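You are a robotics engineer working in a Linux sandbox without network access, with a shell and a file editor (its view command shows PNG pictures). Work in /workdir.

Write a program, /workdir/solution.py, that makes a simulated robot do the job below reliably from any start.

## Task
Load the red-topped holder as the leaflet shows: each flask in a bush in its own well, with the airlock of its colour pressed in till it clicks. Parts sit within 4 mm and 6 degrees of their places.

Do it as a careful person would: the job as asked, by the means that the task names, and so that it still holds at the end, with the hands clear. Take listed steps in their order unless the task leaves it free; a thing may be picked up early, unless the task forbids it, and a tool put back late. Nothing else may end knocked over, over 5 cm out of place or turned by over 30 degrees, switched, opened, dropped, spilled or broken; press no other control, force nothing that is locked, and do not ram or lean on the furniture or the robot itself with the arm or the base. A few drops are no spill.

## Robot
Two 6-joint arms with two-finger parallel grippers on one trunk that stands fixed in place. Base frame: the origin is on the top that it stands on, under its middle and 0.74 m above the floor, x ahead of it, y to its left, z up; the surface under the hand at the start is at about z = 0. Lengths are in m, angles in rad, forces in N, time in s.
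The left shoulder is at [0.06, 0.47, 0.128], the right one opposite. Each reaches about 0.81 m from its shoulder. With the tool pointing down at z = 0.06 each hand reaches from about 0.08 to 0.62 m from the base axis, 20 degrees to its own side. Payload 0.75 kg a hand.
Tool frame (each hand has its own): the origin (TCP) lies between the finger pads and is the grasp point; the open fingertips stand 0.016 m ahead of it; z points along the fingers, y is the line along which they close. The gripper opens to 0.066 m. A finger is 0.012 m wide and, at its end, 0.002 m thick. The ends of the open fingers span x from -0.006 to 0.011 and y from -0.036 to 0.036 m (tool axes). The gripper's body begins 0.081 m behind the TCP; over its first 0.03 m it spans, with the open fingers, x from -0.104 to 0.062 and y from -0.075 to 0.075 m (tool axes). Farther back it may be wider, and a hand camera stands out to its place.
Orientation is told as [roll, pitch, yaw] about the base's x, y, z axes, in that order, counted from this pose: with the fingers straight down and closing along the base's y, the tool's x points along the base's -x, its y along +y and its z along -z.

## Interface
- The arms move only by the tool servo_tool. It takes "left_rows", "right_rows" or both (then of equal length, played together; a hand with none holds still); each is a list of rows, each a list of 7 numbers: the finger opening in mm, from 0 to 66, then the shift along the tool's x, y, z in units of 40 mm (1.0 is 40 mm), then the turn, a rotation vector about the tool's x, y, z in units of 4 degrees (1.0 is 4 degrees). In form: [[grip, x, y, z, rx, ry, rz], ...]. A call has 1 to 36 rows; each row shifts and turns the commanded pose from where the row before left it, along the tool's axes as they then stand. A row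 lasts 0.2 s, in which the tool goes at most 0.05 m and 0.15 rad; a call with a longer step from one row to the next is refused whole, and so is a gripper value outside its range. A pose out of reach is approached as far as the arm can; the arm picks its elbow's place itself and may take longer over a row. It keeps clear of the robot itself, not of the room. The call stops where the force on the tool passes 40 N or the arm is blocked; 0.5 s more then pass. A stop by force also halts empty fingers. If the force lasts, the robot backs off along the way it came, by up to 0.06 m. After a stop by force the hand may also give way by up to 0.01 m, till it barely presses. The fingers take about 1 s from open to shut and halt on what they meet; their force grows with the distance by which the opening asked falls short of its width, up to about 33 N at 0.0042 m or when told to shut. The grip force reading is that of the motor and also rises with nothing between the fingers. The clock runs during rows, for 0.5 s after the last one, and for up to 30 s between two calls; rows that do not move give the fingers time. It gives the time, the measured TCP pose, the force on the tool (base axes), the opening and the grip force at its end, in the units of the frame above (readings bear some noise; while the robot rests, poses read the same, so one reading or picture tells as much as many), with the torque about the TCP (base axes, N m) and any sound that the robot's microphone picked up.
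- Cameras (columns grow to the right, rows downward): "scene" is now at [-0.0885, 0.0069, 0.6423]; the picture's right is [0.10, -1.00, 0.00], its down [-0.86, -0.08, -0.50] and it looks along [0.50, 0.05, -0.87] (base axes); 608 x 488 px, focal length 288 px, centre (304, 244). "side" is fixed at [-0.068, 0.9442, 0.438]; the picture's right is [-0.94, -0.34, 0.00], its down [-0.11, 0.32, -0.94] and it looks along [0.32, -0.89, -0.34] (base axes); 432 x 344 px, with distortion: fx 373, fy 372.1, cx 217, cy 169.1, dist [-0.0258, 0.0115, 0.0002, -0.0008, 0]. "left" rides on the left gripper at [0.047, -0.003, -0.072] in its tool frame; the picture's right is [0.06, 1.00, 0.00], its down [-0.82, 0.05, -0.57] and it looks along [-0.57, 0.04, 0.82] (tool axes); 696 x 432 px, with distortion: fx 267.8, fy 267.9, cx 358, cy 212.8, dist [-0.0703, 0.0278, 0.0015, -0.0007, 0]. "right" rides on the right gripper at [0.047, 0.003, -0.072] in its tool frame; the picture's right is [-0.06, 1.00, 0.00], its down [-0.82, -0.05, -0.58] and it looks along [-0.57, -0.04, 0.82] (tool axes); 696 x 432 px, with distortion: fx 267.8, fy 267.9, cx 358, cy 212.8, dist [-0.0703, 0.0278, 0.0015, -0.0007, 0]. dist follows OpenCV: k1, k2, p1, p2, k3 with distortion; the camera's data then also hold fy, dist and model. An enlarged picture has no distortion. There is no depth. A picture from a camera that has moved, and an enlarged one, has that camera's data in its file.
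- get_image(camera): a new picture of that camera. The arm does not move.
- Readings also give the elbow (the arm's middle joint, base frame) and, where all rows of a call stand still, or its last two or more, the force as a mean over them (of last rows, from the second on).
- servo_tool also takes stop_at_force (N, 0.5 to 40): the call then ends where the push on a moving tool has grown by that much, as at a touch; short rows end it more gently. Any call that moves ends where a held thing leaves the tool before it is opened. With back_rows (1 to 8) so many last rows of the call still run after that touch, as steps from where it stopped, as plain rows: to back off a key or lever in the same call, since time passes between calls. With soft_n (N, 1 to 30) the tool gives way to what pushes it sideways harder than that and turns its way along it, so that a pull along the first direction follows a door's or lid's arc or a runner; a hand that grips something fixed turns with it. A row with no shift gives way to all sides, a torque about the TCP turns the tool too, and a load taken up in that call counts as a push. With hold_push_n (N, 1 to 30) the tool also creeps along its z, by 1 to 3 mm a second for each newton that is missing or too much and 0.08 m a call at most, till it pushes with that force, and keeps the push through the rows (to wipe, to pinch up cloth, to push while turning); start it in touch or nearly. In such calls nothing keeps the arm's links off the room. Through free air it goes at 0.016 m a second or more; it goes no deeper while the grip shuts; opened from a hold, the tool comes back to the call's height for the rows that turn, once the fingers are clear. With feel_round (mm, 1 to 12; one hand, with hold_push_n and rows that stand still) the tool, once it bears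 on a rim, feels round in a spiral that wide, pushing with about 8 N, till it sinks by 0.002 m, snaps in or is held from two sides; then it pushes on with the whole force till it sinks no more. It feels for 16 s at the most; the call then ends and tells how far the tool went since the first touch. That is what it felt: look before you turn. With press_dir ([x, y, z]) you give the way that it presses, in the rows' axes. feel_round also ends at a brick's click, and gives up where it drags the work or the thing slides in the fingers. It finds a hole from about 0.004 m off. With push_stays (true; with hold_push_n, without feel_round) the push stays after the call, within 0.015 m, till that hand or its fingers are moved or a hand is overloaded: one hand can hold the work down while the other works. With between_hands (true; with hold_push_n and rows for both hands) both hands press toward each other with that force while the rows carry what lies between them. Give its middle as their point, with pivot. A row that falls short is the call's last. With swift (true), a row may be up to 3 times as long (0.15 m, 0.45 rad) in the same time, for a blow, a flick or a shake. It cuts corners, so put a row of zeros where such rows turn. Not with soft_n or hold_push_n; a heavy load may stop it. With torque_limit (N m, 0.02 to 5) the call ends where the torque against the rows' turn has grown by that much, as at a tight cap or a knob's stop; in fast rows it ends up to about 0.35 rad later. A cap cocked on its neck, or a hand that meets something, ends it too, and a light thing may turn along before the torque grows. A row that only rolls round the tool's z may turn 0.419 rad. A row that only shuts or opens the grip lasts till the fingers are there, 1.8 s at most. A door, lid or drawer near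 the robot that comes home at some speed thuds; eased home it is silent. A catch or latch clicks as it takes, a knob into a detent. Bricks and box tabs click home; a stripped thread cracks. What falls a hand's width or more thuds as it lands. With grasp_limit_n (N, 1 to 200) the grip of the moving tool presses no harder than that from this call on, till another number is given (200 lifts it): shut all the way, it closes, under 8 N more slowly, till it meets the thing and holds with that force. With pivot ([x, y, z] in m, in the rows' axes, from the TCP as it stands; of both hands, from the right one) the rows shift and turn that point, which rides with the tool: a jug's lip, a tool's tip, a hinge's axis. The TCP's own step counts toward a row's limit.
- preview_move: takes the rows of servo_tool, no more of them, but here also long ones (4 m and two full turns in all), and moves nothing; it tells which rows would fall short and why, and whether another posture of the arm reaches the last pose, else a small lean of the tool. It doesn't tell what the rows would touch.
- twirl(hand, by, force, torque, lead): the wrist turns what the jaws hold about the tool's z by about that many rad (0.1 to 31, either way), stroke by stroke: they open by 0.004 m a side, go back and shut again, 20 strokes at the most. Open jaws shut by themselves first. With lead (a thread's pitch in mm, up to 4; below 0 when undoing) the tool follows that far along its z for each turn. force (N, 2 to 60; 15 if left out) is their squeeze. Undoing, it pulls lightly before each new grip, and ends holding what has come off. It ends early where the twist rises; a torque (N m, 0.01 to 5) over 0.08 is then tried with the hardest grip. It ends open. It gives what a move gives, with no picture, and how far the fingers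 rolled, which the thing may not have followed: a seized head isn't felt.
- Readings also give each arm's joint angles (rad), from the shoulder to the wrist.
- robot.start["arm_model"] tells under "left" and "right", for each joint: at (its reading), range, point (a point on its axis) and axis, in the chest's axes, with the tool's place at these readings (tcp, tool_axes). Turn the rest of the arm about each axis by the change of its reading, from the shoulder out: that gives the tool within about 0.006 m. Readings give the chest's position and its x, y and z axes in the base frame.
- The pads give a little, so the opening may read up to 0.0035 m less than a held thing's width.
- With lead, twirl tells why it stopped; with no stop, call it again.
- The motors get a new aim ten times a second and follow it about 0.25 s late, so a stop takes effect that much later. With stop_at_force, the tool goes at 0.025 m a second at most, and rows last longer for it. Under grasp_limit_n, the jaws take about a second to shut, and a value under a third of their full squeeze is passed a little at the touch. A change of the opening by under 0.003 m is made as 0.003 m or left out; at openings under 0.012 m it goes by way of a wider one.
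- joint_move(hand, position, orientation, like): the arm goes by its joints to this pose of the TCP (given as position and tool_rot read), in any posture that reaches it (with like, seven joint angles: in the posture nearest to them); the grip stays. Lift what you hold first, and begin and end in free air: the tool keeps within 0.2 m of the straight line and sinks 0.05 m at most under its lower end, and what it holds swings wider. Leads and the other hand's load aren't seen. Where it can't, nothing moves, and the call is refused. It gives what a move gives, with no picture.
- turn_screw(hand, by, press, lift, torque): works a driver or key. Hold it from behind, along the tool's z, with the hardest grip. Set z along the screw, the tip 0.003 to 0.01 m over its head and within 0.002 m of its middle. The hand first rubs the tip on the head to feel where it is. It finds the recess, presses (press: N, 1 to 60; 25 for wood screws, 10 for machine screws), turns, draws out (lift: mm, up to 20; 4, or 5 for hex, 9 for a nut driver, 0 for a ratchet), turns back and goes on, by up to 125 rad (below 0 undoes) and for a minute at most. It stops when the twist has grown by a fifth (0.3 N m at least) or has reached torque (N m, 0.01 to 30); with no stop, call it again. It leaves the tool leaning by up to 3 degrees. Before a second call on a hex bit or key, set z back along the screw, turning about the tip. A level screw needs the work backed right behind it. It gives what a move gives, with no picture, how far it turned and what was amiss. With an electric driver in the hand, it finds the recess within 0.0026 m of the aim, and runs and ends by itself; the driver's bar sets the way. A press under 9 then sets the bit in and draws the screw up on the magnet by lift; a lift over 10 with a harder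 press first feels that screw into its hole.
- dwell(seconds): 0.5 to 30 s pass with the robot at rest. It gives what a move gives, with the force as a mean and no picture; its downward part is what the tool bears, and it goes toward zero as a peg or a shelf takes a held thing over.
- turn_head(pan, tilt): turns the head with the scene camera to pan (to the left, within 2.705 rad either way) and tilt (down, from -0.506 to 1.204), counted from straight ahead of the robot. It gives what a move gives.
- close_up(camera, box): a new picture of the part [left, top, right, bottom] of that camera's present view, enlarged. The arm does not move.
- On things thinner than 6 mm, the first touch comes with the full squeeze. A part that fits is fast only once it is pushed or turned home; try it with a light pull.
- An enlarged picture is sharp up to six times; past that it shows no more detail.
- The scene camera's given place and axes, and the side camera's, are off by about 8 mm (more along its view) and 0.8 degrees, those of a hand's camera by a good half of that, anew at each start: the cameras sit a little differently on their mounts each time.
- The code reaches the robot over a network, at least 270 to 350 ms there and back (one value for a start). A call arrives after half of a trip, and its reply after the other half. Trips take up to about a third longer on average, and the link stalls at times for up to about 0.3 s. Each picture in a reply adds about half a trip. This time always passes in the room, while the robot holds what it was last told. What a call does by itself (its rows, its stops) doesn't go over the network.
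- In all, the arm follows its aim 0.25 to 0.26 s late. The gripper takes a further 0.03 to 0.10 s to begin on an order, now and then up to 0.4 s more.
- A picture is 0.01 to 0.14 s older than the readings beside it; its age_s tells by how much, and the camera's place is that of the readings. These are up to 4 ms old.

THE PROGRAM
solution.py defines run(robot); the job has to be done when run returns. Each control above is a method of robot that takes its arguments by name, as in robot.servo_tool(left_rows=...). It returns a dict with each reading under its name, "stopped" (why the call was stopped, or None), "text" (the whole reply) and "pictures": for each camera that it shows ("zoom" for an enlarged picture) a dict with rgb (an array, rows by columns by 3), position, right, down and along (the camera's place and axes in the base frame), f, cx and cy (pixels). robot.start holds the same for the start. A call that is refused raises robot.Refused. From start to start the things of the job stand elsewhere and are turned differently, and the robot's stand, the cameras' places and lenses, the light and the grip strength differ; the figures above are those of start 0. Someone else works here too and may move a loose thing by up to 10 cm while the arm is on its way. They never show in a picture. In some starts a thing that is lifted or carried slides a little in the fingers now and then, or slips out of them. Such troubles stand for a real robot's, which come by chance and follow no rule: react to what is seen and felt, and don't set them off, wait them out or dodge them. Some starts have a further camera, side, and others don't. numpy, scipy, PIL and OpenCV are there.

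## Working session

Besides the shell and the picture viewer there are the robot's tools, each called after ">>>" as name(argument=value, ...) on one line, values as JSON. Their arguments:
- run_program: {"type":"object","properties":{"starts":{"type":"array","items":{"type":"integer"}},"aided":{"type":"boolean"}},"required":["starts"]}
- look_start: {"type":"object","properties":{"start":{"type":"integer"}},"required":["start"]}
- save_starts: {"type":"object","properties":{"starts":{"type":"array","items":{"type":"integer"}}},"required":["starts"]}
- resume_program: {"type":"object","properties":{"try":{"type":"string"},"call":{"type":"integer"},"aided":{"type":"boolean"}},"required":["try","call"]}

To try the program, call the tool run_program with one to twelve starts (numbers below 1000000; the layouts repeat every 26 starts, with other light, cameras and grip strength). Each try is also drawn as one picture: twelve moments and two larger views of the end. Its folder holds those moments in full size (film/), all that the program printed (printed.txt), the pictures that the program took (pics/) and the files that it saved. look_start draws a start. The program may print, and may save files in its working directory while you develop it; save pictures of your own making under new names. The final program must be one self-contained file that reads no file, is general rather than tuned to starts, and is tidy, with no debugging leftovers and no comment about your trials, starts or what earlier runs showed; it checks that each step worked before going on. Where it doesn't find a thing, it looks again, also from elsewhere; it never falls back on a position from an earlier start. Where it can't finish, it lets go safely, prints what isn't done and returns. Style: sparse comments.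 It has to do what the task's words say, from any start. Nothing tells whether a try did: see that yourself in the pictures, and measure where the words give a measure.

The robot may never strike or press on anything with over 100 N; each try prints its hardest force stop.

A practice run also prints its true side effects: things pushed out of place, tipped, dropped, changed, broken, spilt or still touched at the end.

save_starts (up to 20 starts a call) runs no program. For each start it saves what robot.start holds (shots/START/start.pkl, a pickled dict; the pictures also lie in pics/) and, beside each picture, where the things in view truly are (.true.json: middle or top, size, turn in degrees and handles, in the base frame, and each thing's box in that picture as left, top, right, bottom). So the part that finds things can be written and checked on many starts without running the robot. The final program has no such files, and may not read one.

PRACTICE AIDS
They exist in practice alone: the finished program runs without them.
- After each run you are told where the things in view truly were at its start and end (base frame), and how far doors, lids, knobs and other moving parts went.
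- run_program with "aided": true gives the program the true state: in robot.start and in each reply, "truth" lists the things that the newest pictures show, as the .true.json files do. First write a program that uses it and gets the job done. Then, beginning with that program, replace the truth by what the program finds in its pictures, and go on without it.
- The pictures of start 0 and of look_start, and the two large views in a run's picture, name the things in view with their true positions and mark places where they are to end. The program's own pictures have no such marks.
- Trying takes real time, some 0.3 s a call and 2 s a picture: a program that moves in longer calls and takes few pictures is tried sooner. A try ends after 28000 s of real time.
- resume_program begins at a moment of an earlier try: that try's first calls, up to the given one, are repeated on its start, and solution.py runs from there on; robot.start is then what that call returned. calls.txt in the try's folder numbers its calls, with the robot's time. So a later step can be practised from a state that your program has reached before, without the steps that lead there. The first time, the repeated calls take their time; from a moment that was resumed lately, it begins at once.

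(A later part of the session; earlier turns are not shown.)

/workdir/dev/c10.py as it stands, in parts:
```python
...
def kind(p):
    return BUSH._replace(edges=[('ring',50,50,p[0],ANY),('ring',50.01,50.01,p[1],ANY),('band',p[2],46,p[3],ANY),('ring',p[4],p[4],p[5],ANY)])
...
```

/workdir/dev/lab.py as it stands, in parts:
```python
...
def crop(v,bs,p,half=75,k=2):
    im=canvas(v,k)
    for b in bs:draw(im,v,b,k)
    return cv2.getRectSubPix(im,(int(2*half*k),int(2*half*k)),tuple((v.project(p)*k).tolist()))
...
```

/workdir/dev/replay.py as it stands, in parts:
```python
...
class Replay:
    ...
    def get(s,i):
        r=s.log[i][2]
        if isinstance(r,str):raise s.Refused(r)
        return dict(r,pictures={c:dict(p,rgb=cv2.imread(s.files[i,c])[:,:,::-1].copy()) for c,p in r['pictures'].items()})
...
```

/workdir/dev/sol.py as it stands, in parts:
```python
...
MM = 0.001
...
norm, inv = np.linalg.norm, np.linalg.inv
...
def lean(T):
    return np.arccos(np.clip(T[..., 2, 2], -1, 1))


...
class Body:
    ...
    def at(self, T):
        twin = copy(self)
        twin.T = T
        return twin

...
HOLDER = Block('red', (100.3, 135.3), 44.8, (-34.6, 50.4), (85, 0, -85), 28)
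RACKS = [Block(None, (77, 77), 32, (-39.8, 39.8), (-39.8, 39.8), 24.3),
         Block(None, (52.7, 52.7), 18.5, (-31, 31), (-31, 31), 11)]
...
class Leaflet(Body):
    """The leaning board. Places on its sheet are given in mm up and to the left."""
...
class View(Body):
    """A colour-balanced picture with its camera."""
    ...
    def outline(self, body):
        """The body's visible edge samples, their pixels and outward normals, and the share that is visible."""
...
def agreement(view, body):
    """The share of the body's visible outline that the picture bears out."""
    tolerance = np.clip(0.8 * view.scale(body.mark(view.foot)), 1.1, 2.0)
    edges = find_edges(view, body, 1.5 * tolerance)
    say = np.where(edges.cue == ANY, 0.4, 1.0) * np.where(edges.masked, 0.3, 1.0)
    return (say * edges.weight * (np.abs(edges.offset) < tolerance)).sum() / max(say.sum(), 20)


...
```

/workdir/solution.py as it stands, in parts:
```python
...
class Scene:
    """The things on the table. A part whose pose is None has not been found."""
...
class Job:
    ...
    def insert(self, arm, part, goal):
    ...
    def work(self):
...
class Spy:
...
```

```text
...........................................................................................................................................................................................................................................................................................................................................................................................................................................................................................................................................................................................................................................................................................................................................................................................................................................................................................................................................................................................................................................................................................................................................................................................................................................................................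........................................................................................................................................................................................................................................................................................................................................................................................................................................................................................................................................................................................................................................................................................................................................................................................................................................................................................................................................................................................................................................................................................................................................................................................................................................................................................................................

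start 24: the program ran to its end; ended at 581 s after 358 calls; force stops 0; side effects: none; picture: runs/015_start24/film.png
truly, at the start (base frame, m): well bush middle [0.16, -0.125, 0.025], turned -140.0 degrees; red banded flask middle [0.314, 0.232, 0.064], turned -110.0 degrees; well bush middle [0.149, 0.061, 0.025], turned 11.0 degrees; yellow banded flask middle [0.426, 0.491, 0.064], turned -158.0 degrees; well bush middle [0.33, -0.164, 0.025], turned -122.0 degrees; blue banded flask middle [0.1, 0.216, 0.064], turned -79.0 degrees; well bush middle [0.514, -0.24, 0.025], turned 126.0 degrees; green banded flask middle [0.413, 0.291, 0.064], turned 36.0 degrees; red topped airlock middle [0.232, -0.458, 0.04], turned 111.0 degrees; yellow topped airlock middle [0.132, -0.343, 0.04], turned 49.0 degrees; blue topped airlock middle [0.431, -0.443, 0.04], turned -61.0 degrees; green topped airlock middle [0.22, -0.266, 0.04], turned 171.0 degrees; leaflet middle [0.606, 0.159, 0.133], turned -96.0 degrees
truly, at the end (base frame, m): well bush middle [0.267, -0.035, 0.033], turned -152.0 degrees; red banded flask middle [0.352, 0.136, 0.07], turned -110.0 degrees; well bush middle [0.351, 0.135, 0.033], turned 45.0 degrees; yellow banded flask middle [0.268, 0.05, 0.07], turned 142.0 degrees; well bush middle [0.267, 0.05, 0.033], turned -96.0 degrees; blue banded flask middle [0.351, 0.048, 0.07], turned -54.0 degrees; well bush middle [0.351, 0.049, 0.033], turned 165.0 degrees; green banded flask middle [0.266, -0.036, 0.07], turned -15.0 degrees; red topped airlock middle [0.352, 0.136, 0.16], turned -129.0 degrees; yellow topped airlock middle [0.268, 0.05, 0.16], turned -155.0 degrees; blue topped airlock middle [0.351, 0.048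, 0.16], turned 0.0 degrees; green topped airlock middle [0.266, -0.036, 0.16], turned -177.0 degrees
..........................................................................................................................................................................................................................................................................................................................................................................................................................................................................................................................................................................................................................................................................................................................................................................................................................................................................................................................................................................................................................................................................................................................................................................................................................................................................................................................................................................................................................................................................................................................................................................................................................................................................................................................................................................................................................................................................................................................................................................................................................................................................................................................................................................................................................................................................................................................................................................................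.........................................................................................................................................................................................................

start 25: the program ran to its end; ended at 591 s after 361 calls; force stops 0; side effects: none; picture: runs/015_start25/film.png
truly, at the start (base frame, m): well bush middle [0.144, -0.014, 0.025], turned -165.0 degrees; red banded flask middle [0.441, 0.237, 0.064], turned 164.0 degrees; well bush middle [0.153, -0.165, 0.025], turned 10.0 degrees; yellow banded flask middle [0.336, 0.45, 0.064], turned -67.0 degrees; well bush middle [0.471, -0.125, 0.025], turned 129.0 degrees; blue banded flask middle [0.258, 0.514, 0.064], turned 57.0 degrees; well bush middle [0.452, -0.34, 0.025], turned 89.0 degrees; green banded flask middle [0.276, 0.23, 0.064], turned 106.0 degrees; red topped airlock middle [0.236, -0.445, 0.04], turned -66.0 degrees; yellow topped airlock middle [0.17, -0.374, 0.04], turned 133.0 degrees; blue topped airlock middle [0.294, -0.236, 0.04], turned 45.0 degrees; green topped airlock middle [0.149, -0.094, 0.04], turned 13.0 degrees; leaflet middle [0.636, 0.14, 0.133], turned -91.0 degrees
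truly, at the end (base frame, m): well bush middle [0.351, 0.135, 0.033], turned -141.0 degrees; red banded flask middle [0.35, 0.135, 0.07], turned 140.0 degrees; well bush middle [0.351, 0.05, 0.033], turned -3.0 degrees; yellow banded flask middle [0.266, 0.049, 0.07], turned -126.0 degrees; well bush middle [0.266, 0.05, 0.033], turned 147.0 degrees; blue banded flask middle [0.35, 0.05, 0.07], turned -4.0 degrees; well bush middle [0.266, -0.035, 0.033], turned 135.0 degrees; green banded flask middle [0.266, -0.035, 0.07], turned 82.0 degrees; red topped airlock middle [0.35, 0.135, 0.16], turned 54.0 degrees; yellow topped airlock middle [0.266, 0.049, 0.16], turned -46.0 degrees; blue topped airlock middle [0.35, 0.05, 0.16], turned 57.0 degrees; green topped airlock middle [0.266, -0.035, 0.16], turned 2.0 degrees
............................................................................................................................................................................................................................................................................................................................................................................................................................................................................................................................................................................................................................................................................................................................................................................................................................................................................................................................................................................................................................................................................................................................................................................................................................................................................................................................................................................................................................................................................................................................................................................................................................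.......................................................................................................................................................................................................................................................................................................................................................................................................................................................................................................................................................................................................................................................................................................................................................................................................................................................................................................................................................................

start 47: the program ran to its end; ended at 683 s after 405 calls; force stops 0; side effects: none; picture: runs/015_start47/film.png
truly, at the start (base frame, m): well bush middle [0.424, -0.216, 0.025], turned -155.0 degrees; red banded flask middle [0.15, 0.128, 0.064], turned -144.0 degrees; well bush middle [0.376, -0.617, 0.025], turned 97.0 degrees; yellow banded flask middle [0.046, 0.241, 0.064], turned 162.0 degrees; well bush middle [0.117, 0.019, 0.025], turned -123.0 degrees; blue banded flask middle [0.326, 0.372, 0.064], turned -157.0 degrees; well bush middle [0.045, -0.309, 0.025], turned 16.0 degrees; green banded flask middle [0.453, 0.107, 0.064], turned 113.0 degrees; red topped airlock middle [0.399, -0.353, 0.04], turned -26.0 degrees; yellow topped airlock middle [0.464, -0.514, 0.04], turned -93.0 degrees; blue topped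 airlock middle [0.251, -0.232, 0.04], turned 39.0 degrees; green topped airlock middle [0.204, -0.453, 0.015], turned 92.0 degrees
truly, at the end (base frame, m): well bush middle [0.352, -0.05, 0.033], turned -105.0 degrees; red banded flask middle [0.351, 0.036, 0.07], turned -120.0 degrees; well bush middle [0.267, -0.135, 0.033], turned -179.0 degrees; yellow banded flask middle [0.266, -0.052, 0.07], turned -176.0 degrees; well bush middle [0.351, 0.035, 0.033], turned -100.0 degrees; blue banded flask middle [0.351, -0.05, 0.07], turned 165.0 degrees; well bush middle [0.267, -0.051, 0.033], turned -16.0 degrees; green banded flask middle [0.267, -0.136, 0.07], turned 102.0 degrees; red topped airlock middle [0.351, 0.036, 0.16], turned 5.0 degrees; yellow topped airlock middle [0.266, -0.052, 0.16], turned -20.0 degrees; blue topped airlock middle [0.351, -0.05, 0.16], turned 39.0 degrees; green topped airlock middle [0.267, -0.136, 0.16], turned 114.0 degrees
......................................................................................................................................................................................................................................................................................................................................................................................................................................................................................................................................................................................................................................................................................................................................................................................................................................................................................................................................................................................................................................................................................................................................................................................................................................................................................................................................................................................................................................................................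.............................................................................................................................................................................................................................................................................................................................................................................................................................................................................................................................................................................................................................................................................................................................................................................................................................................................................................................................................................................................................................................................................................................................

start 64: the program ran to its end; ended at 560 s after 322 calls; force stops 0; side effects: none; picture: runs/015_start64/film.png
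truly, at the start (base frame, m): well bush middle [0.219, -0.282, 0.025], turned -110.0 degrees; red banded flask middle [0.162, -0.111, 0.064], turned -141.0 degrees; well bush middle [0.481, -0.541, 0.025], turned -85.0 degrees; yellow banded flask middle [0.479, 0.137, 0.064], turned -142.0 degrees; well bush middle [0.346, -0.254, 0.025], turned -146.0 degrees; blue banded flask middle [0.124, 0.192, 0.064], turned 77.0 degrees; well bush middle [0.485, -0.419, 0.025], turned 165.0 degrees; green banded flask middle [0.312, 0.381, 0.064], turned -133.0 degrees; red topped airlock middle [0.135, -0.531, 0.056], turned 14.0 degrees; yellow topped airlock middle [0.368, -0.345, 0.04], turned -64.0 degrees; blue topped airlock middle [0.103, -0.327, 0.04], turned -99.0 degrees; green topped airlock middle [0.225, -0.461, 0.04], turned -76.0 degrees; leaflet middle [0.553, -0.139, 0.133], turned -96.0 degrees
truly, at the end (base frame, m): well bush middle [0.267, -0.136, 0.033], turned -101.0 degrees; red banded flask middle [0.352, 0.034, 0.07], turned -116.0 degrees; well bush middle [0.351, -0.049, 0.033], turned -14.0 degrees; yellow banded flask middle [0.267, -0.052, 0.07], turned -178.0 degrees; well bush middle [0.267, -0.051, 0.033], turned -122.0 degrees; blue banded flask middle [0.35, -0.048, 0.07], turned 89.0 degrees; well bush middle [0.352, 0.035, 0.033], turned -146.0 degrees; green banded flask middle [0.267, -0.136, 0.07], turned -168.0 degrees; red topped airlock middle [0.236, -0.632, 0.016], turned -100.0 degrees; yellow topped airlock middle [0.267, -0.052, 0.16], turned -28.0 degrees; blue topped airlock middle [0.35, -0.048, 0.16], turned -135.0 degrees; green topped airlock middle [0.267, -0.136, 0.16], turned -16.0 degrees
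................................................................................................................................................................................................................................................................................................................................................................................................................................................................................................................................................................................................................................................................................................................................................................................................................................................................................................................................................................................................................................................................................................................................................................................................................................................................................................................................................................................................................................................................................................................................................................................................................................................................................................................................................................................................................................................................................................................................................................................................................................................................................................................................................................................................................................................................................................................................................................................................................................................................................................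...................................................................................................
```

```bash
cd /workdir && for s in 12 64; do echo "== $s"; grep -n "red airlock\|Trying\|Stopped\|Trace" runs/015_start$s/printed.txt | cut -c1-200; done; for s in 21 47; do echo "== $s"; awk '/=== carry green airlock/{c++} c>=1' runs/015_start$s/printed.txt | grep -v "^\.\.\." | cut -c1-200 | head -34; done
```

```text
== 12
16:[9 4] found red airlock 0.72 [ 134.7 -530.4   16. ] 0.00 TRUE-off [-0.3  0.6 -0.5] tilt 0
44:[45 80] track red airlock 0.75 [ 2.4 -2.4  0. ] TRUE-off [-0.9  0.3 -0.5] tilt 1
56:[68 120] track red airlock 0.80 [ 1.5 -1.3  0. ] TRUE-off [-0.3 -0.  -0.5] tilt 1
68:[93 163] track red airlock 0.80 [ 1.7 -1.2  0. ] TRUE-off [-0.6  0.8 -0.5] tilt 1
102:[166 275] track red airlock 0.84 [ 2.2 -1.   0. ] TRUE-off [-0.8  0.6 -0.5] tilt 1
114:[190 315] track red airlock 0.81 [ 2.5 -0.8  0. ] TRUE-off [-0.3  0.8 -0.5] tilt 1
126:[214 354] track red airlock 0.65 [ 3.4 -0.7 -0. ] TRUE-off [ 0.1  0.1 -0.5] tilt 3
137:[240 398] track red airlock 0.58 [ 2.5 -1.9 -0. ] TRUE-off [-0.4  1.2 -0.5] tilt 4
151:[264 436] track red airlock 0.03 [-2.1  3.7 -0. ] TRUE-off [-42.5 117.9  39.5] tilt 89
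152:[264 436] found red airlock 0.72 [ 388.9 -182.8    5.3] 28.13 TRUE-off [180.1 484.6  24.1] tilt 89
153:[264 436] === carry red airlock right [ 388.9 -182.8    5.3] -> [352.6  34.6 120. ] cost 1.81 0.81 tilt 0.42 [ 47.5  17.4  97.7  -5.7  61.4 -81.7]
154:[266 453] spot red airlock 0.33 [  6.5  -4.8 -18.3] 27.60 TRUE-off [184.8 478.1   5.7] tilt 89
155:Trying again: the red airlock is not where it was seen.
156:[276 468] found red airlock 0.61 [ 378.6 -184.1    4.2] 23.63 TRUE-off [174.7 484.3  24.4] tilt 89
157:[276 468] === carry red airlock right [ 378.6 -184.1    4.2] -> [352.6  34.6 120. ] cost 1.70 0.69 tilt 0.42 [ 45.6  20.3  92.6  -0.5  68.8 -83. ]
158:[278 484] spot red airlock 0.30 [ 8.7 -7.9  8.5] 20.89 TRUE-off [181.2 476.5  32.4] tilt 89
159:[278 484] found red airlock 0.85 [196.2 122.4   8.9] 63.30 TRUE-off [ 14.6 745.4  10.6] tilt 89
160:Trying again: the red airlock is not where it was seen.
161:[288 499] track red airlock 0.21 [-1.1  1.7 -0. ] TRUE-off [ 13.5 747.1  10.6] tilt 89
162:[288 499] found red airlock 0.67 [ 376.6 -184.1    3.9] 22.61 TRUE-off [173.8 484.3  24.4] tilt 89
163:[288 499] === carry red airlock right [ 376.6 -184.1    3.9] -> [352.6  34.6 120. ] cost 4.63 3.44 tilt 0.42 [  45.4   27.1   82.2   -0.1   82.9 -104.6]
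164:[290 516] spot red airlock 0.30 [14.9 -3.3 10.1] 22.02 TRUE-off [188.7 481.3  34.4] tilt 89
165:Trying again: the red airlock is not where it was seen.
166:[300 530] found red airlock 0.68 [ 376.6 -184.1    4. ] 22.65 TRUE-off [173.8 484.3  24.4] tilt 89
179:[323 572] track red airlock 0.68 [6.1 0.6 0. ] TRUE-off [179.8 484.9  24.4] tilt 89
192:[346 606] === carry red airlock right [ 388.7 -182.4    5.6] -> [352.6  34.6 120. ] cost 12.95 11.01 tilt 0.52 [ 46.2  11.  108.9  -2.9  44.2 -62.6]
193:[348 616] spot red airlock 0.45 [ 19.8  -6.5 -15.9] 25.43 TRUE-off [199.7 480.9   7.9] tilt 89
194:[348 616] found red airlock 0.68 [420.7 -21.9   9. ] 64.18 TRUE-off [259.7 621.1  10.2] tilt 89
195:Trying again: the red airlock is not where it was seen.
196:Stopped, as the next part is not in sight or cannot be reached. Not done: airlock for red.
== 64
16:[9 4] found red airlock 0.71 [ 134.8 -530.3   16. ] 0.00 TRUE-off [-0.2  0.7 -0.5] tilt 0
44:[45 90] track red airlock 0.72 [ 2.6 -2.8  0. ] TRUE-off [-0.6 -0.1 -0.5] tilt 1
56:[68 130] track red airlock 0.78 [ 1.7 -1.2  0. ] TRUE-off [-0.9  0.7 -0.5] tilt 1
101:[166 286] track red airlock 0.84 [ 2.3 -1.   0. ] TRUE-off [-0.3  0.4 -0.5] tilt 0
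113:[189 324] track red airlock 0.75 [ 3.5 -0.8  0. ] TRUE-off [-0.8  0.6 -0.5] tilt 1
125:[213 363] track red airlock 0.65 [ 4.6 -1.5 -0. ] TRUE-off [-0.2  0.  -0.5] tilt 3
138:[239 408] track red airlock 0.04 [-1.4  5.6 -0. ] TRUE-off [-83.6  96.6  39.5] tilt 89
139:[239 408] found red airlock 0.90 [413.5  18.9   7.8] 58.53 TRUE-off [159.8 679.5  12.4] tilt 89
179:[310 525] === carry red airlock left [413.5  18.9   7.8] -> [480. 180.   0.] cost 21.25 15.73 tilt 0.42 [ -38.5   21.3  110.7  -74.    36.4 -146.3]
180:[312 545] spot red airlock 0.43 [  5.7 -13.   -8.7] 56.32 TRUE-off [164.9 666.9   2.7] tilt 89
181:[312 545] found red airlock 0.75 [ 312.6 -310.    -0. ] 0.00 TRUE-off [ 76.6 322.   23.5] tilt 89
182:Trying again: the red airlock is not where it was seen.
183:[322 557] track red airlock 0.00 [ 0.4  1.2 -0. ] TRUE-off [ 77.  323.2  23.5] tilt 89
184:[322 557] found red airlock 0.90 [412.1  18.    9.6] 58.68 TRUE-off [158.5 678.8  14.1] tilt 89
185:Stopped, as the next part is not in sight or cannot be reached. Not done: airlock for red.
== 21
[315 526] === carry green airlock right [ 244.9 -450.    15.2] -> [ 139.5 -220.    15.5] cost 20.70 2.94 tilt -1.92 [  5.6  -4.4 143.1   1.4  59.6  -0.2]
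[317 540] spot green airlock 0.63 [-1.6 -0.6  1. ] 88.26 TRUE-off [-0.1 -0.2  1.6] tilt 89
[319 544] at grasp [-0.3 -0.4 -0.5] [ 1.5 -1.2  3.5]
[320 546] gripped 28.80
[322 548] load green airlock 0.59 [   1.4    0.2   -3.4    5.9 -625.6   -7.7] TRUE-off [-0.5 -0.1  3.9] tilt 122
[322 548] route 29 [2 3] [-11.1 -60.  -60. ]
Trying again: there is no free way for the right arm.
[324 551] load green airlock 0.65 [-0.  -0.1  0.1 -1.6 -1.9  1.1] TRUE-off [-0.4 -0.4  2.6] tilt 122
[326 554] load green airlock 0.64 [ 0.1 -0.1 -0.3 -2.5 -3.4  1.6] TRUE-off [-0.5  0.2  4. ] tilt 122
[328 556] load green airlock 0.65 [-0.1  0.4  0.1  4.7  2.1 -3.1] TRUE-off [-1.1  0.7  3.6] tilt 123
[358 595] found green airlock 0.69 [ 154.2 -399.8    9.5] 69.45 TRUE-off [-59.1  48.1  -6.6] tilt 114
[360 601] === carry green airlock right [ 154.2 -399.8    9.5] -> [ 266.2 -135.6  120. ] cost 2.32 0.51 tilt 0.52 [ 11.    7.  132.4   9.3  76.8  12.6]
[362 605] spot green airlock 0.12 [-8.1 -4.4  8.6] 65.09 TRUE-off [-65.8  46.6  -0.2] tilt 114
Trying again: the green airlock is not where it was seen.
[387 630] found green airlock 0.51 [ 295.2 -455.1   16. ] 90.00 TRUE-off [  5.7  -2.3 -14. ] tilt 114
[387 630] === carry green airlock right [ 295.2 -455.1   16. ] -> [ 139.5 -220.    15.5] cost 24.60 6.63 tilt -1.92 [  3.8  -5.4 143.7   2.1  58.8   1.4]
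[389 647] spot green airlock 0.44 [-7.2  0.2  3.5] 93.45 TRUE-off [-1.5 -1.2 -8.6] tilt 114
Trying again: the green airlock is not where it was seen.
[420 688] found green airlock 0.78 [ 153.6 -400.    10.7] 69.98 TRUE-off [-59.4  48.2  -5.8] tilt 114
[422 695] === carry green airlock right [ 153.6 -400.    10.7] -> [ 266.2 -135.6  120. ] cost 5.66 3.87 tilt 0.52 [  9.    6.9 132.7  11.1  76.8   5. ]
[424 698] spot green airlock 0.11 [-8.6 -3.6  1.2] 71.34 TRUE-off [-67.6  48.5  -3.9] tilt 114
Trying again: the green airlock is not where it was seen.
[455 739] found green airlock 0.70 [ 154.1 -390.7   12.1] 66.60 TRUE-off [-59.7  59.8  -2.2] tilt 114
[457 745] === carry green airlock right [ 154.1 -390.7   12.1] -> [ 266.2 -135.6  120. ] cost 5.01 4.39 tilt 0.42 [ 23.8  17.8 123.6   1.9  89.3  62.5]
[459 749] spot green airlock 0.19 [-9.1 -3.1 13.6] 66.42 TRUE-off [-68.6  58.5  11.3] tilt 114
Trying again: the green airlock is not where it was seen.
[490 790] found green airlock 0.79 [ 153.7 -407.4   10.1] 71.79 TRUE-off [-59.   41.1  -7.5] tilt 114
[492 797] === carry green airlock right [ 153.7 -407.4   10.1] -> [ 266.2 -135.6  120. ] cost 9.81 5.55 tilt 0.62 [ 18.9   9.5 130.5   0.7  78.8  38.1]
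[494 802] spot green airlock 0.17 [ -0.4 -12.   -9.5] 71.53 TRUE-off [-59.1  30.5 -17.2] tilt 114
Trying again: the green airlock is not where it was seen.
[525 844] found green airlock 0.71 [ 153.8 -400.9    9.7] 69.82 TRUE-off [-59.3  47.2  -6.7] tilt 114
[527 851] === carry green airlock right [ 153.8 -400.9    9.7] -> [ 266.2 -135.6  120. ] cost 10.52 8.72 tilt 0.52 [ 10.1   7.1 132.5   9.9  76.8   9.7]
[529 856] spot green airlock 0.12 [-6.3  5.9  7.8] 66.41 TRUE-off [-65.1  51.6  -0.5] tilt 114
Trying again: the green airlock is not where it was seen.
== 47
[312 520] === carry green airlock right [ 244.8 -451.1   15.2] -> [ 139.5 -220.    15.5] cost 20.72 2.96 tilt -1.92 [  5.   -4.6 143.5   1.6  59.5   0.3]
[314 534] spot green airlock 0.75 [0.2 0.1 1.3] 89.10 TRUE-off [1.5 0.6 2.4] tilt 89
[316 539] at grasp [ 0.3 -0.2 -0.4] [ 0.  -1.2  2.2]
[317 540] gripped 28.70
[319 543] load green airlock 0.57 [  -1.    -0.4    0.8   -5.1 -493.7    7.4] TRUE-off [ 1.3 -0.8  0.7] tilt 120
[319 543] route 29 [2 3] [ -8.9 -49.7 -49.7]
Trying again: there is no free way for the right arm.
[321 545] load green airlock 0.65 [  0.5  -0.1   0.1  -3.3 -22.6   3. ] TRUE-off [ 0.3 -0.7  1. ] tilt 120
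[323 548] load green airlock 0.63 [  0.9   0.4  -0.9   7.2 -23.5  -5.7] TRUE-off [ 0.7 -0.1  1.6] tilt 120
[325 550] load green airlock 0.66 [ 0.1  0.1 -0.1  2.7 -1.8 -2.2] TRUE-off [0.7 0.1 1.3] tilt 120
[325 553]    !! servo_tool None thud
[335 558] found green airlock 0.77 [ 340.8 -453.8   34.6] 90.07 TRUE-off [ 2.8 -2.  -3.4] tilt 89
[335 558] === carry green airlock right [ 340.8 -453.8   34.6] -> [ 139.5 -220.    15.5] cost 16.63 1.51 tilt -1.57 [  2.9  -6.4 136.8   0.4  46.9  -8.4]
[337 575] spot green airlock 0.88 [-2.1  2.2  5. ] 88.27 TRUE-off [ 0.7 -0.2  0.6] tilt 89
[339 579] at grasp [-0.1 -1.1  0.5] [0.4 0.2 3. ]
[340 580] gripped 28.70
[342 582] load green airlock 0.80 [-0.1  0.4 -0.7 -0.   9.5  0.5] TRUE-off [1.1 0.1 0.1] tilt 89
[344 587] load green airlock 0.83 [ 0.6  0.  -1.1 -0.1 17.9 -6.9] TRUE-off [0.8 1.2 0.4] tilt 91
[345 589] down 6 [ 139.9 -219.2   22.1] [0. 1. 2.]
[346 590] down 0 [ 139.6 -218.8   15.9] [ 1.4 -0.3  3.8]
[347 592] down -3 [ 139.7 -218.1   14.4] [-0.3 -1.7 11. ]
[348 593] down -6 [ 140.  -216.5   12.8] [-0.9 -1.3 15.1]
[359 603] === carry green airlock right [ 140.4 -215.5   15.4] -> [ 400. -300.    0.] cost 14.35 3.94 tilt 0.90 [116.1   8.7 134.8 -38.5  59.6 -39.4]
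[361 615] spot green airlock 0.85 [-4.4  1.8  3.1] 87.11 TRUE-off [-2.6  1.2  1.2] tilt 89
[363 619] at grasp [ 0.1 -0.7  0.1] [-0.8  1.7  2.2]
[364 621] gripped 30.40
[366 623] load green airlock 0.84 [  0.    0.   -0.8   7.4 -29.   -9. ] TRUE-off [-2.9  1.6  1.9] tilt 89
[368 630] load green airlock 0.82 [ 1.6  0.1  3.7 -8.8  9.6 11. ] TRUE-off [-1.  -0.6  1.7] tilt 3
[369 632] down 6 [ 400.9 -301.4    4.1] [-2.2 -0.7  0.9]
[370 633] down 0 [ 400.3 -300.2    1.9] [ 1.4 -2.   4.4]
[371 634] down -3 [ 400.1 -299.8    1.8] [ 0.2 -1.3 11.9]
[382 646] === carry green airlock right [ 400.3 -298.4    0. ] -> [ 267.  -135.5  120. ] cost 0.05 0.00 tilt 0.30 [ 27.8   0.6 122.   -1.5  37.5   2.9]
[384 653] spot green airlock 0.95 [ 1.8 -1.7  0.6] 0.00 TRUE-off [ 0.2 -0.1  0.1] tilt 0
[386 657] at grasp [ 0.5 -0.6 -0.5] [-0.6  1.2  2.2]
```

```bash
cd /workdir && sed -n 1,150p src/30_vision.py; python dev/rep.py 015 2>&1 | grep -v "start21\|start47\|start12\|start64" | cut -c1-200 | head -0
```

```text
# ---------------------------------------------------------------- vision

def paint(rgb, colour):
    """How fully each pixel shows that paint, from 0 to about 0.8."""
    if colour is None:
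        return np.zeros(rgb.shape[:-1], np.float32)
    r, g, b = np.moveaxis(rgb, -1, 0)
    off = np.abs((np.degrees(np.arctan2(1.732 * (g - b), 2 * r - g - b)) - HUES[colour] + 180) % 360 - 180)
    top = np.maximum(np.maximum(r, g), b)
    spread = 12 if colour in ('red', 'yellow') else 22
    return (top - np.minimum(np.minimum(r, g), b)) / (top + 10) * np.clip(2 - off / spread, 0, 1)


def camera_pose(picture):
    u, _, v = np.linalg.svd(np.stack([picture['right'], picture['down'], picture['along']], 1))
    T = shift(picture['position'])
    T[:3, :3] = u @ v
    return T


class View(Body):
    """A colour-balanced picture with its camera."""

    def __init__(self, picture, T):
        super().__init__(T)
        rgb = picture['rgb'].astype(np.float32)
        some = rgb[::4, ::4].reshape(-1, 3)
        grey = some[(some.min(1) > 0.65 * some.max(1)) & (some.min(1) > 40)]
        if len(grey) > 100:
            rgb /= np.median(grey / grey.mean(1, keepdims=True), 0)
        self.rgb = rgb
        self.f = np.array([picture['f'], picture.get('fy', picture['f'])])
        self.centre = np.array([picture['cx'], picture['cy']]) - 0.5
        self.dist = np.array(picture.get('dist', np.zeros(5)), float)
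        self.open = np.ones(rgb.shape[:2], bool)
        self.things, self.paints, self.fields = [], {}, {}

    def project(self, points):
        local = (points - self.foot) @ self.T[:3, :3]
        x, y = np.moveaxis(np.clip(local[..., :2] / np.maximum(local[..., 2:], MM), -2.5, 2.5), -1, 0)
        k1, k2, p1, p2, k3 = self.dist
        r = x * x + y * y
        g = 1 + r * (k1 + r * (k2 + r * k3))
        return np.stack([x * g + 2 * p1 * x * y + p2 * (r + 2 * x * x),
                         y * g + 2 * p2 * x * y + p1 * (r + 2 * y * y)], -1) * self.f + self.centre

    def ray(self, pixel):
        flat = cv2.undistortPoints(((pixel - self.centre) / self.f).reshape(1, 1, 2), np.eye(3), self.dist)
        return unit(self.T[:3, :3] @ np.r_[flat.ravel(), 1])

    def at_height(self, pixel, z):
        ray = self.ray(pixel)
        return self.foot + ray * (z - self.foot[2]) / min(ray[2], -0.05)

    def scale(self, point):
        """Pixels to a millimetre at that point."""
        return self.f[0] * MM / max((point - self.foot) @ self.T[:3, 2], 0.03)

    def colours(self, pixels):
        pixels = pixels.astype(np.float32)
        return cv2.remap(self.rgb, pixels[..., 0], pixels[..., 1], cv2.INTER_LINEAR, borderMode=cv2.BORDER_REPLICATE)

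    def shows(self, points, own=None):
        pixels = np.rint(self.project(points)).astype(int)
        inner = np.clip(pixels, 4, np.array(self.open.shape[::-1]) - 5)
        seen = (inner == pixels).all(1) & self.open[inner[:, 1], inner[:, 0]]
        for thing in self.things if seen.any() else ():
            if thing is not own and thing.may_hide(points, self.foot):
                seen &= ~thing.hides(points, self.foot)
        return seen

    def painted(self, colour):
        if colour not in self.paints:
            self.paints[colour] = paint(self.rgb, colour)
        return self.paints[colour]

    def field(self, colour, blur):
        """The direction in which brightness, or a paint, grows at each pixel, fading where it is flat."""
        if (colour, blur) not in self.fields:
            image = self.painted(colour) if colour else np.log(self.rgb.mean(2) + 25)
            dy, dx = np.gradient(cv2.GaussianBlur(image, (0, 0), blur) * blur)
            self.fields[colour, blur] = (np.stack([dx, dy]) / np.sqrt(dx * dx + dy * dy + 0.022 ** 2)).reshape(2, -1)
        return self.fields[colour, blur]

    def region(self, pieces, margin=0):
        """The pixels that these convex sets of points cover."""
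        mask = np.zeros(self.open.shape, np.uint8)
        for piece in pieces:
            piece = piece[(piece - self.foot) @ self.T[:3, 2] > 10 * MM]
            if len(piece) > 2:
                hull = cv2.convexHull(self.project(piece).astype(np.int32))
                cv2.fillConvexPoly(mask, hull, 1)
                cv2.polylines(mask, [hull], True, 1, 2 * margin + 1)
        return mask > 0

    def outline(self, body):
        """The body's visible edge samples, their pixels and outward normals, and the share that is visible."""
        contour = body.contour(self.foot)
        seen = self.shows(contour.point, body)
        contour = chosen(contour, seen)
        pixel, ahead, inside = self.project(
            contour.point + 0.2 * MM * np.stack([0 * contour.point, contour.tangent, contour.inward]))
        normal = unit((ahead - pixel)[:, ::-1] * [1, -1])
        normal *= np.where(((inside - pixel) * normal).sum(1) > 0, -1, 1)[:, None]
        return contour, pixel, normal, seen.mean()


Edges = namedtuple('Edges', 'point pixel normal offset weight cue masked share')


def find_edges(view, body, reach):
    """For each edge sample, the best fitting edge in the picture within so many pixels along its normal."""
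    contour, pixel, normal, share = view.outline(body)
    if not len(pixel):
        none = np.zeros(0)
        return Edges(contour.point, pixel, normal, none, none, none, none > 0, 0.0)
    steps = np.arange(-int(2 * reach) - 6, int(2 * reach) + 7) / 2
    across = pixel[:, None] + steps[:, None] * normal[:, None]
    along = (normal[:, ::-1] * [1, -1])[:, None]
    rgb = sum(view.colours(across + k * along) for k in (-1.2, 0, 1.2)) / 3
    slope = gaussian_filter1d(rgb, 1.5, axis=1, order=1) * 2
    size, rise = norm(slope, axis=2) / 1.732, slope.mean(2)
    painted = paint(rgb, body.colour)
    inner, outer = np.roll(painted, 4, 1), np.roll(painted, -4, 1)
    cue, light = contour.cue[:, None], rgb.mean(2)
    gate = np.select([cue == BRIGHT, cue == DARK, cue == BLACK, cue == PAINT],
                     [rise < 0, rise > 0, rise > 0.6 * np.abs(rise.max(1, keepdims=True)),
                      np.clip((inner - outer) / 0.1 - 0.5, 0, 1) * (inner > 0.22)], 1)
    strength = gate * size / (light + 25)
    peak = (size >= np.roll(size, 1, 1)) & (size > np.roll(size, -1, 1)) & (np.abs(steps) <= reach + 0.5)
    merit = peak * strength / (strength + 0.05) * np.exp(-0.7 * (steps / reach) ** 2)
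    rows, best = np.arange(len(pixel)), np.clip(merit.argmax(1), 1, len(steps) - 2)
    a, b, c = (size[rows, best + k] for k in (-1, 0, 1))
    offset = steps[best] + np.clip(0.25 * (a - c) / np.minimum(a - 2 * b + c, -1e-6), -0.25, 0.25)
    weight = np.clip((peak * strength)[rows, best] / 0.015 - 0.6, 0, 1)
    middle = len(steps) // 2
    masked = (contour.cue == PAINT) & (np.minimum(inner, outer)[:, middle] > 0.4)
    return Edges(contour.point, pixel, normal, offset, weight, contour.cue, masked, share)


def agreement(view, body):
    """The share of the body's visible outline that the picture bears out."""
    tolerance = np.clip(0.8 * view.scale(body.mark(view.foot)), 1.1, 2.0)
    edges = find_edges(view, body, 1.5 * tolerance)
    say = np.where(edges.cue == ANY, 0.4, 1.0) * np.where(edges.masked, 0.3, 1.0)
    return (say * edges.weight * (np.abs(edges.offset) < tolerance)).sum() / max(say.sum(), 20)
```

```bash
cd /workdir && cat > dev/d5.py <<'E'
# collect all search() situations (view, scene state, truth) from runs, using each run's own solution
import sys,glob,pickle,io,contextlib,importlib.util,types,os,copy
import numpy as np,cv2
sys.path.insert(0,'/workdir/dev')
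import replay as RP
for run in sys.argv[1:]:
    spec=importlib.util.spec_from_file_location('old',f'/workdir/runs/{run}/solution.py');old=importlib.util.module_from_spec(spec);spec.loader.exec_module(old)
    out=[];orig=old.Scene.search
    def search(S,v):
        if S.missing:
            out.append(dict(run=run,n=len(old.LOG)-1,rgb=np.clip(v.rgb+.5,0,255).astype(np.uint8),T=v.T,f=v.f,centre=v.centre,dist=v.dist,open=v.open,holder=S.holder.T,leaflet=S.leaflet.T,racks=[(r.height>.025,r.T) for r in S.racks],parts=[(p.kind.name,p.colour,p.T) for p in S.parts],truth=old.STATE.get('truth')))
        orig(S,v)
    old.Scene.search=search
    R=RP.Replay(run,700);J=R.job=old.Job(old.Spy(R))
    with contextlib.redirect_stdout(io.StringIO()):
        try:J.work()
        except (RP.End,old.GiveUp) as e:pass
    print(run,R.i,[(o['n'],o['rgb'].shape[0]>500) for o in out],flush=True)
    os.makedirs('/workdir/tmp/searches',exist_ok=True)
    for o in out:pickle.dump(o,open(f'/workdir/tmp/searches/{run}_{o["n"]:03d}.pkl','wb'))
E
cd dev; (timeout 550 python d5.py 015_start12 015_start21 013_start27 013_start14 013_start20 > ../tmp/o1.txt 2>&1 & timeout 550 python d5.py 015_start64 015_start47 013_start38 013_start22 > ../tmp/o2.txt 2>&1; wait); cat ../tmp/o1.txt ../tmp/o2.txt | cut -c1-900; ls ../runs | grep 013
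```

```text
015_start12 358 [(9, True), (264, True), (266, False), (276, True), (278, False), (288, True), (290, False), (300, True), (348, False)]
015_start21 700 [(9, True), (338, True), (345, True), (352, True), (354, False), (356, False), (358, False), (362, False), (373, True), (380, True), (387, True), (389, False), (400, True), (407, True), (414, True), (416, False), (418, False), (420, False), (424, False), (435, True), (442, True), (449, True), (451, False), (453, False), (455, False), (459, False), (470, True), (477, True), (484, True), (486, False), (488, False), (490, False), (494, False), (505, True), (512, True), (519, True), (521, False), (523, False), (525, False), (529, False), (540, True), (547, True), (554, True), (556, False), (558, False), (560, False), (564, False), (575, True), (582, True), (589, True), (591, False), (593, False), (595, False), (599, False), (610, True), (617, True), (624, True), (626, False), (628, False), (630, False), (634, False), (645, True), (652, True), (659, True), (661, False), (663, 
013_start27 371 [(9, True), (46, True), (53, True)]
013_start14 361 [(9, True)]
Traceback (most recent call last):
  File "/workdir/dev/d5.py", line 7, in <module>
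    spec=importlib.util.spec_from_file_location('old',f'/workdir/runs/{run}/solution.py');old=importlib.util.module_from_spec(spec);spec.loader.exec_module(old)
                                                                                                                                    ~~~~~~~~~~~~~~~~~~~~~~~^^^^^
FileNotFoundError: [Errno 2] No such file or directory: '/workdir/runs/013_start20/solution.py'
015_start64 322 [(9, True), (239, True), (312, False), (322, True)]
015_start47 405 [(9, True), (335, True)]
013_start38 415 [(9, True), (61, True), (77, True), (93, True), (109, True), (225, True)]
Traceback (most recent call last):
  File "/workdir/dev/d5.py", line 7, in <module>
    spec=importlib.util.spec_from_file_location('old',f'/workdir/runs/{run}/solution.py');old=importlib.util.module_from_spec(spec);spec.loader.exec_module(old)
                                                                                                                                    ~~~~~~~~~~~~~~~~~~~~~~~^^^^^
FileNotFoundError: [Errno 2] No such file or directory: '/workdir/runs/013_start22/solution.py'
013_start10
013_start13
013_start14
013_start17
013_start18
013_start21
013_start23
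013_start27
013_start3
013_start34
013_start38
013_start7
```

```bash
cd /workdir/dev && sed -i 's/RP.Replay(run,700)/RP.Replay(run,int(os.environ.get("UPTO",700)))/' d5.py && (UPTO=10 timeout 550 python d5.py $(ls ../runs | grep "^010\|^013" | grep -v "t27\|t14\|t38") > ../tmp/o1.txt 2>&1 & UPTO=10 timeout 550 python d5.py $(ls ../runs | grep "^015" | grep -v "t12\|t21\|t47\|t64") > ../tmp/o2.txt 2>&1; wait); cat ../tmp/o1.txt ../tmp/o2.txt | cut -c1-100 | tr '\n' ' '; cd ../tmp/searches; for f in 015_start21_*; do n=${f:12:3}; if [ $((10#$n)) -gt 460 ]; then rm $f; fi; done; ls | wc -l; cd /workdir/dev; cat > sb.py <<'E'
from lab import *
def load(f):
    o=pickle.load(open(f,'rb'));v=View(dict(rgb=o['rgb'],f=o['f'][0],fy=o['f'][1],cx=o['centre'][0]+.5,cy=o['centre'][1]+.5,dist=o['dist']),o['T']);v.open=o['open']
    S=Scene();S.holder=HOLDER.at(o['holder']);S.leaflet=Leaflet(o['leaflet']);S.racks=[RACKS[0 if b else 1].at(T) for b,T in o['racks']]
    for p,x in zip(S.parts,o['parts']):p.T=x[2]
    sol.STATE['truth']=o['truth'];return v,S,o
def err(p):
    c=[t for t in sol.STATE['truth'] if p.kind.name in t['name'] and (p.colour or '') in t['name'].split()+['']]
    if not c:return 999,0
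    t=min(c,key=lambda t:norm(t['centre']-p.middle));return norm(p.middle-t['centre'])/MM,t['tilt']
E
cat > d6.py <<'E'
from sb import *
sol.trace=lambda *a:0
ims=[]
for n in sys.argv[1:]:
    v,S,o=load(f'/workdir/tmp/searches/{n}.pkl');M=S.missing;S.search(v)
    for p in M:
        if p.T is not None and (lean(p.T)>.2 or err(p)[0]>6):
            v.things=S.blocks+[x for x in S.known if x is not p];print(n,p,err(p),agreement(v,p),len(v.outline(p)[1]),v.outline(p)[3]);ims.append(crop(v,[p],p.middle,80,2))
while len(ims)%4:ims.append(ims[0]*0)
cv2.imwrite('/workdir/tmp/v.png',np.vstack([np.hstack(ims[i:i+4]) for i in range(0,len(ims),4)]))
E
timeout 300 python d6.py 015_start12_264 015_start12_278 015_start64_239 015_start64_312 015_start21_358 015_start21_387 013_start38_093 013_start38_225
```

```text
010_start1 10 [(9, True)] 010_start12 10 [(9, True)] 010_start16 10 [(9, True)] 010_start20 10 [(9, True)] 010_start22 10 [(9, True)] 010_start4 10 [(9, True)] 010_start5 10 [(9, True)] 010_start8 10 [(9, True)] 013_start10 10 [(9, True)] 013_start13 10 [(9, True)] 013_start17 10 [(9, True)] 013_start18 10 [(9, True)] 013_start21 10 [(9, True)] 013_start23 10 [(9, True)] 013_start3 10 [(9, True)] 013_start34 10 [(9, True)] 013_start7 10 [(9, True)] 015_start11 10 [(8, True)] 015_start15 10 [(9, True)] 015_start19 10 [(9, True)] 015_start2 10 [(9, True)] 015_start24 10 [(9, True)] 015_start25 10 [(9, True)] 015_start6 10 [(9, True)] 015_start9 10 [(9, True)] 76
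015_start12_264 red airlock (np.float64(515.636295004381), 89) 0.7249508840864439 84 0.6268656716417911
015_start12_278 red airlock (np.float64(745.565846978387), 89) 0.8967551622418879 49 0.47115384615384615
015_start64_239 red airlock (np.float64(698.1840117791031), 89) 0.9523809523809523 21 0.125
015_start64_312 red airlock (np.float64(331.7821331622819), 89) 0.75 16 0.09142857142857143
015_start21_358 green airlock (np.float64(76.28951869610816), 114) 0.7596998857648185 57 0.32386363636363635
013_start38_093 red airlock (np.float64(30.766454475654044), 3) 0.5988356173038483 146 1.0
013_start38_225 red airlock (np.float64(1.4290632307226645), 89) 0.7466290454990817 150 1.0
```

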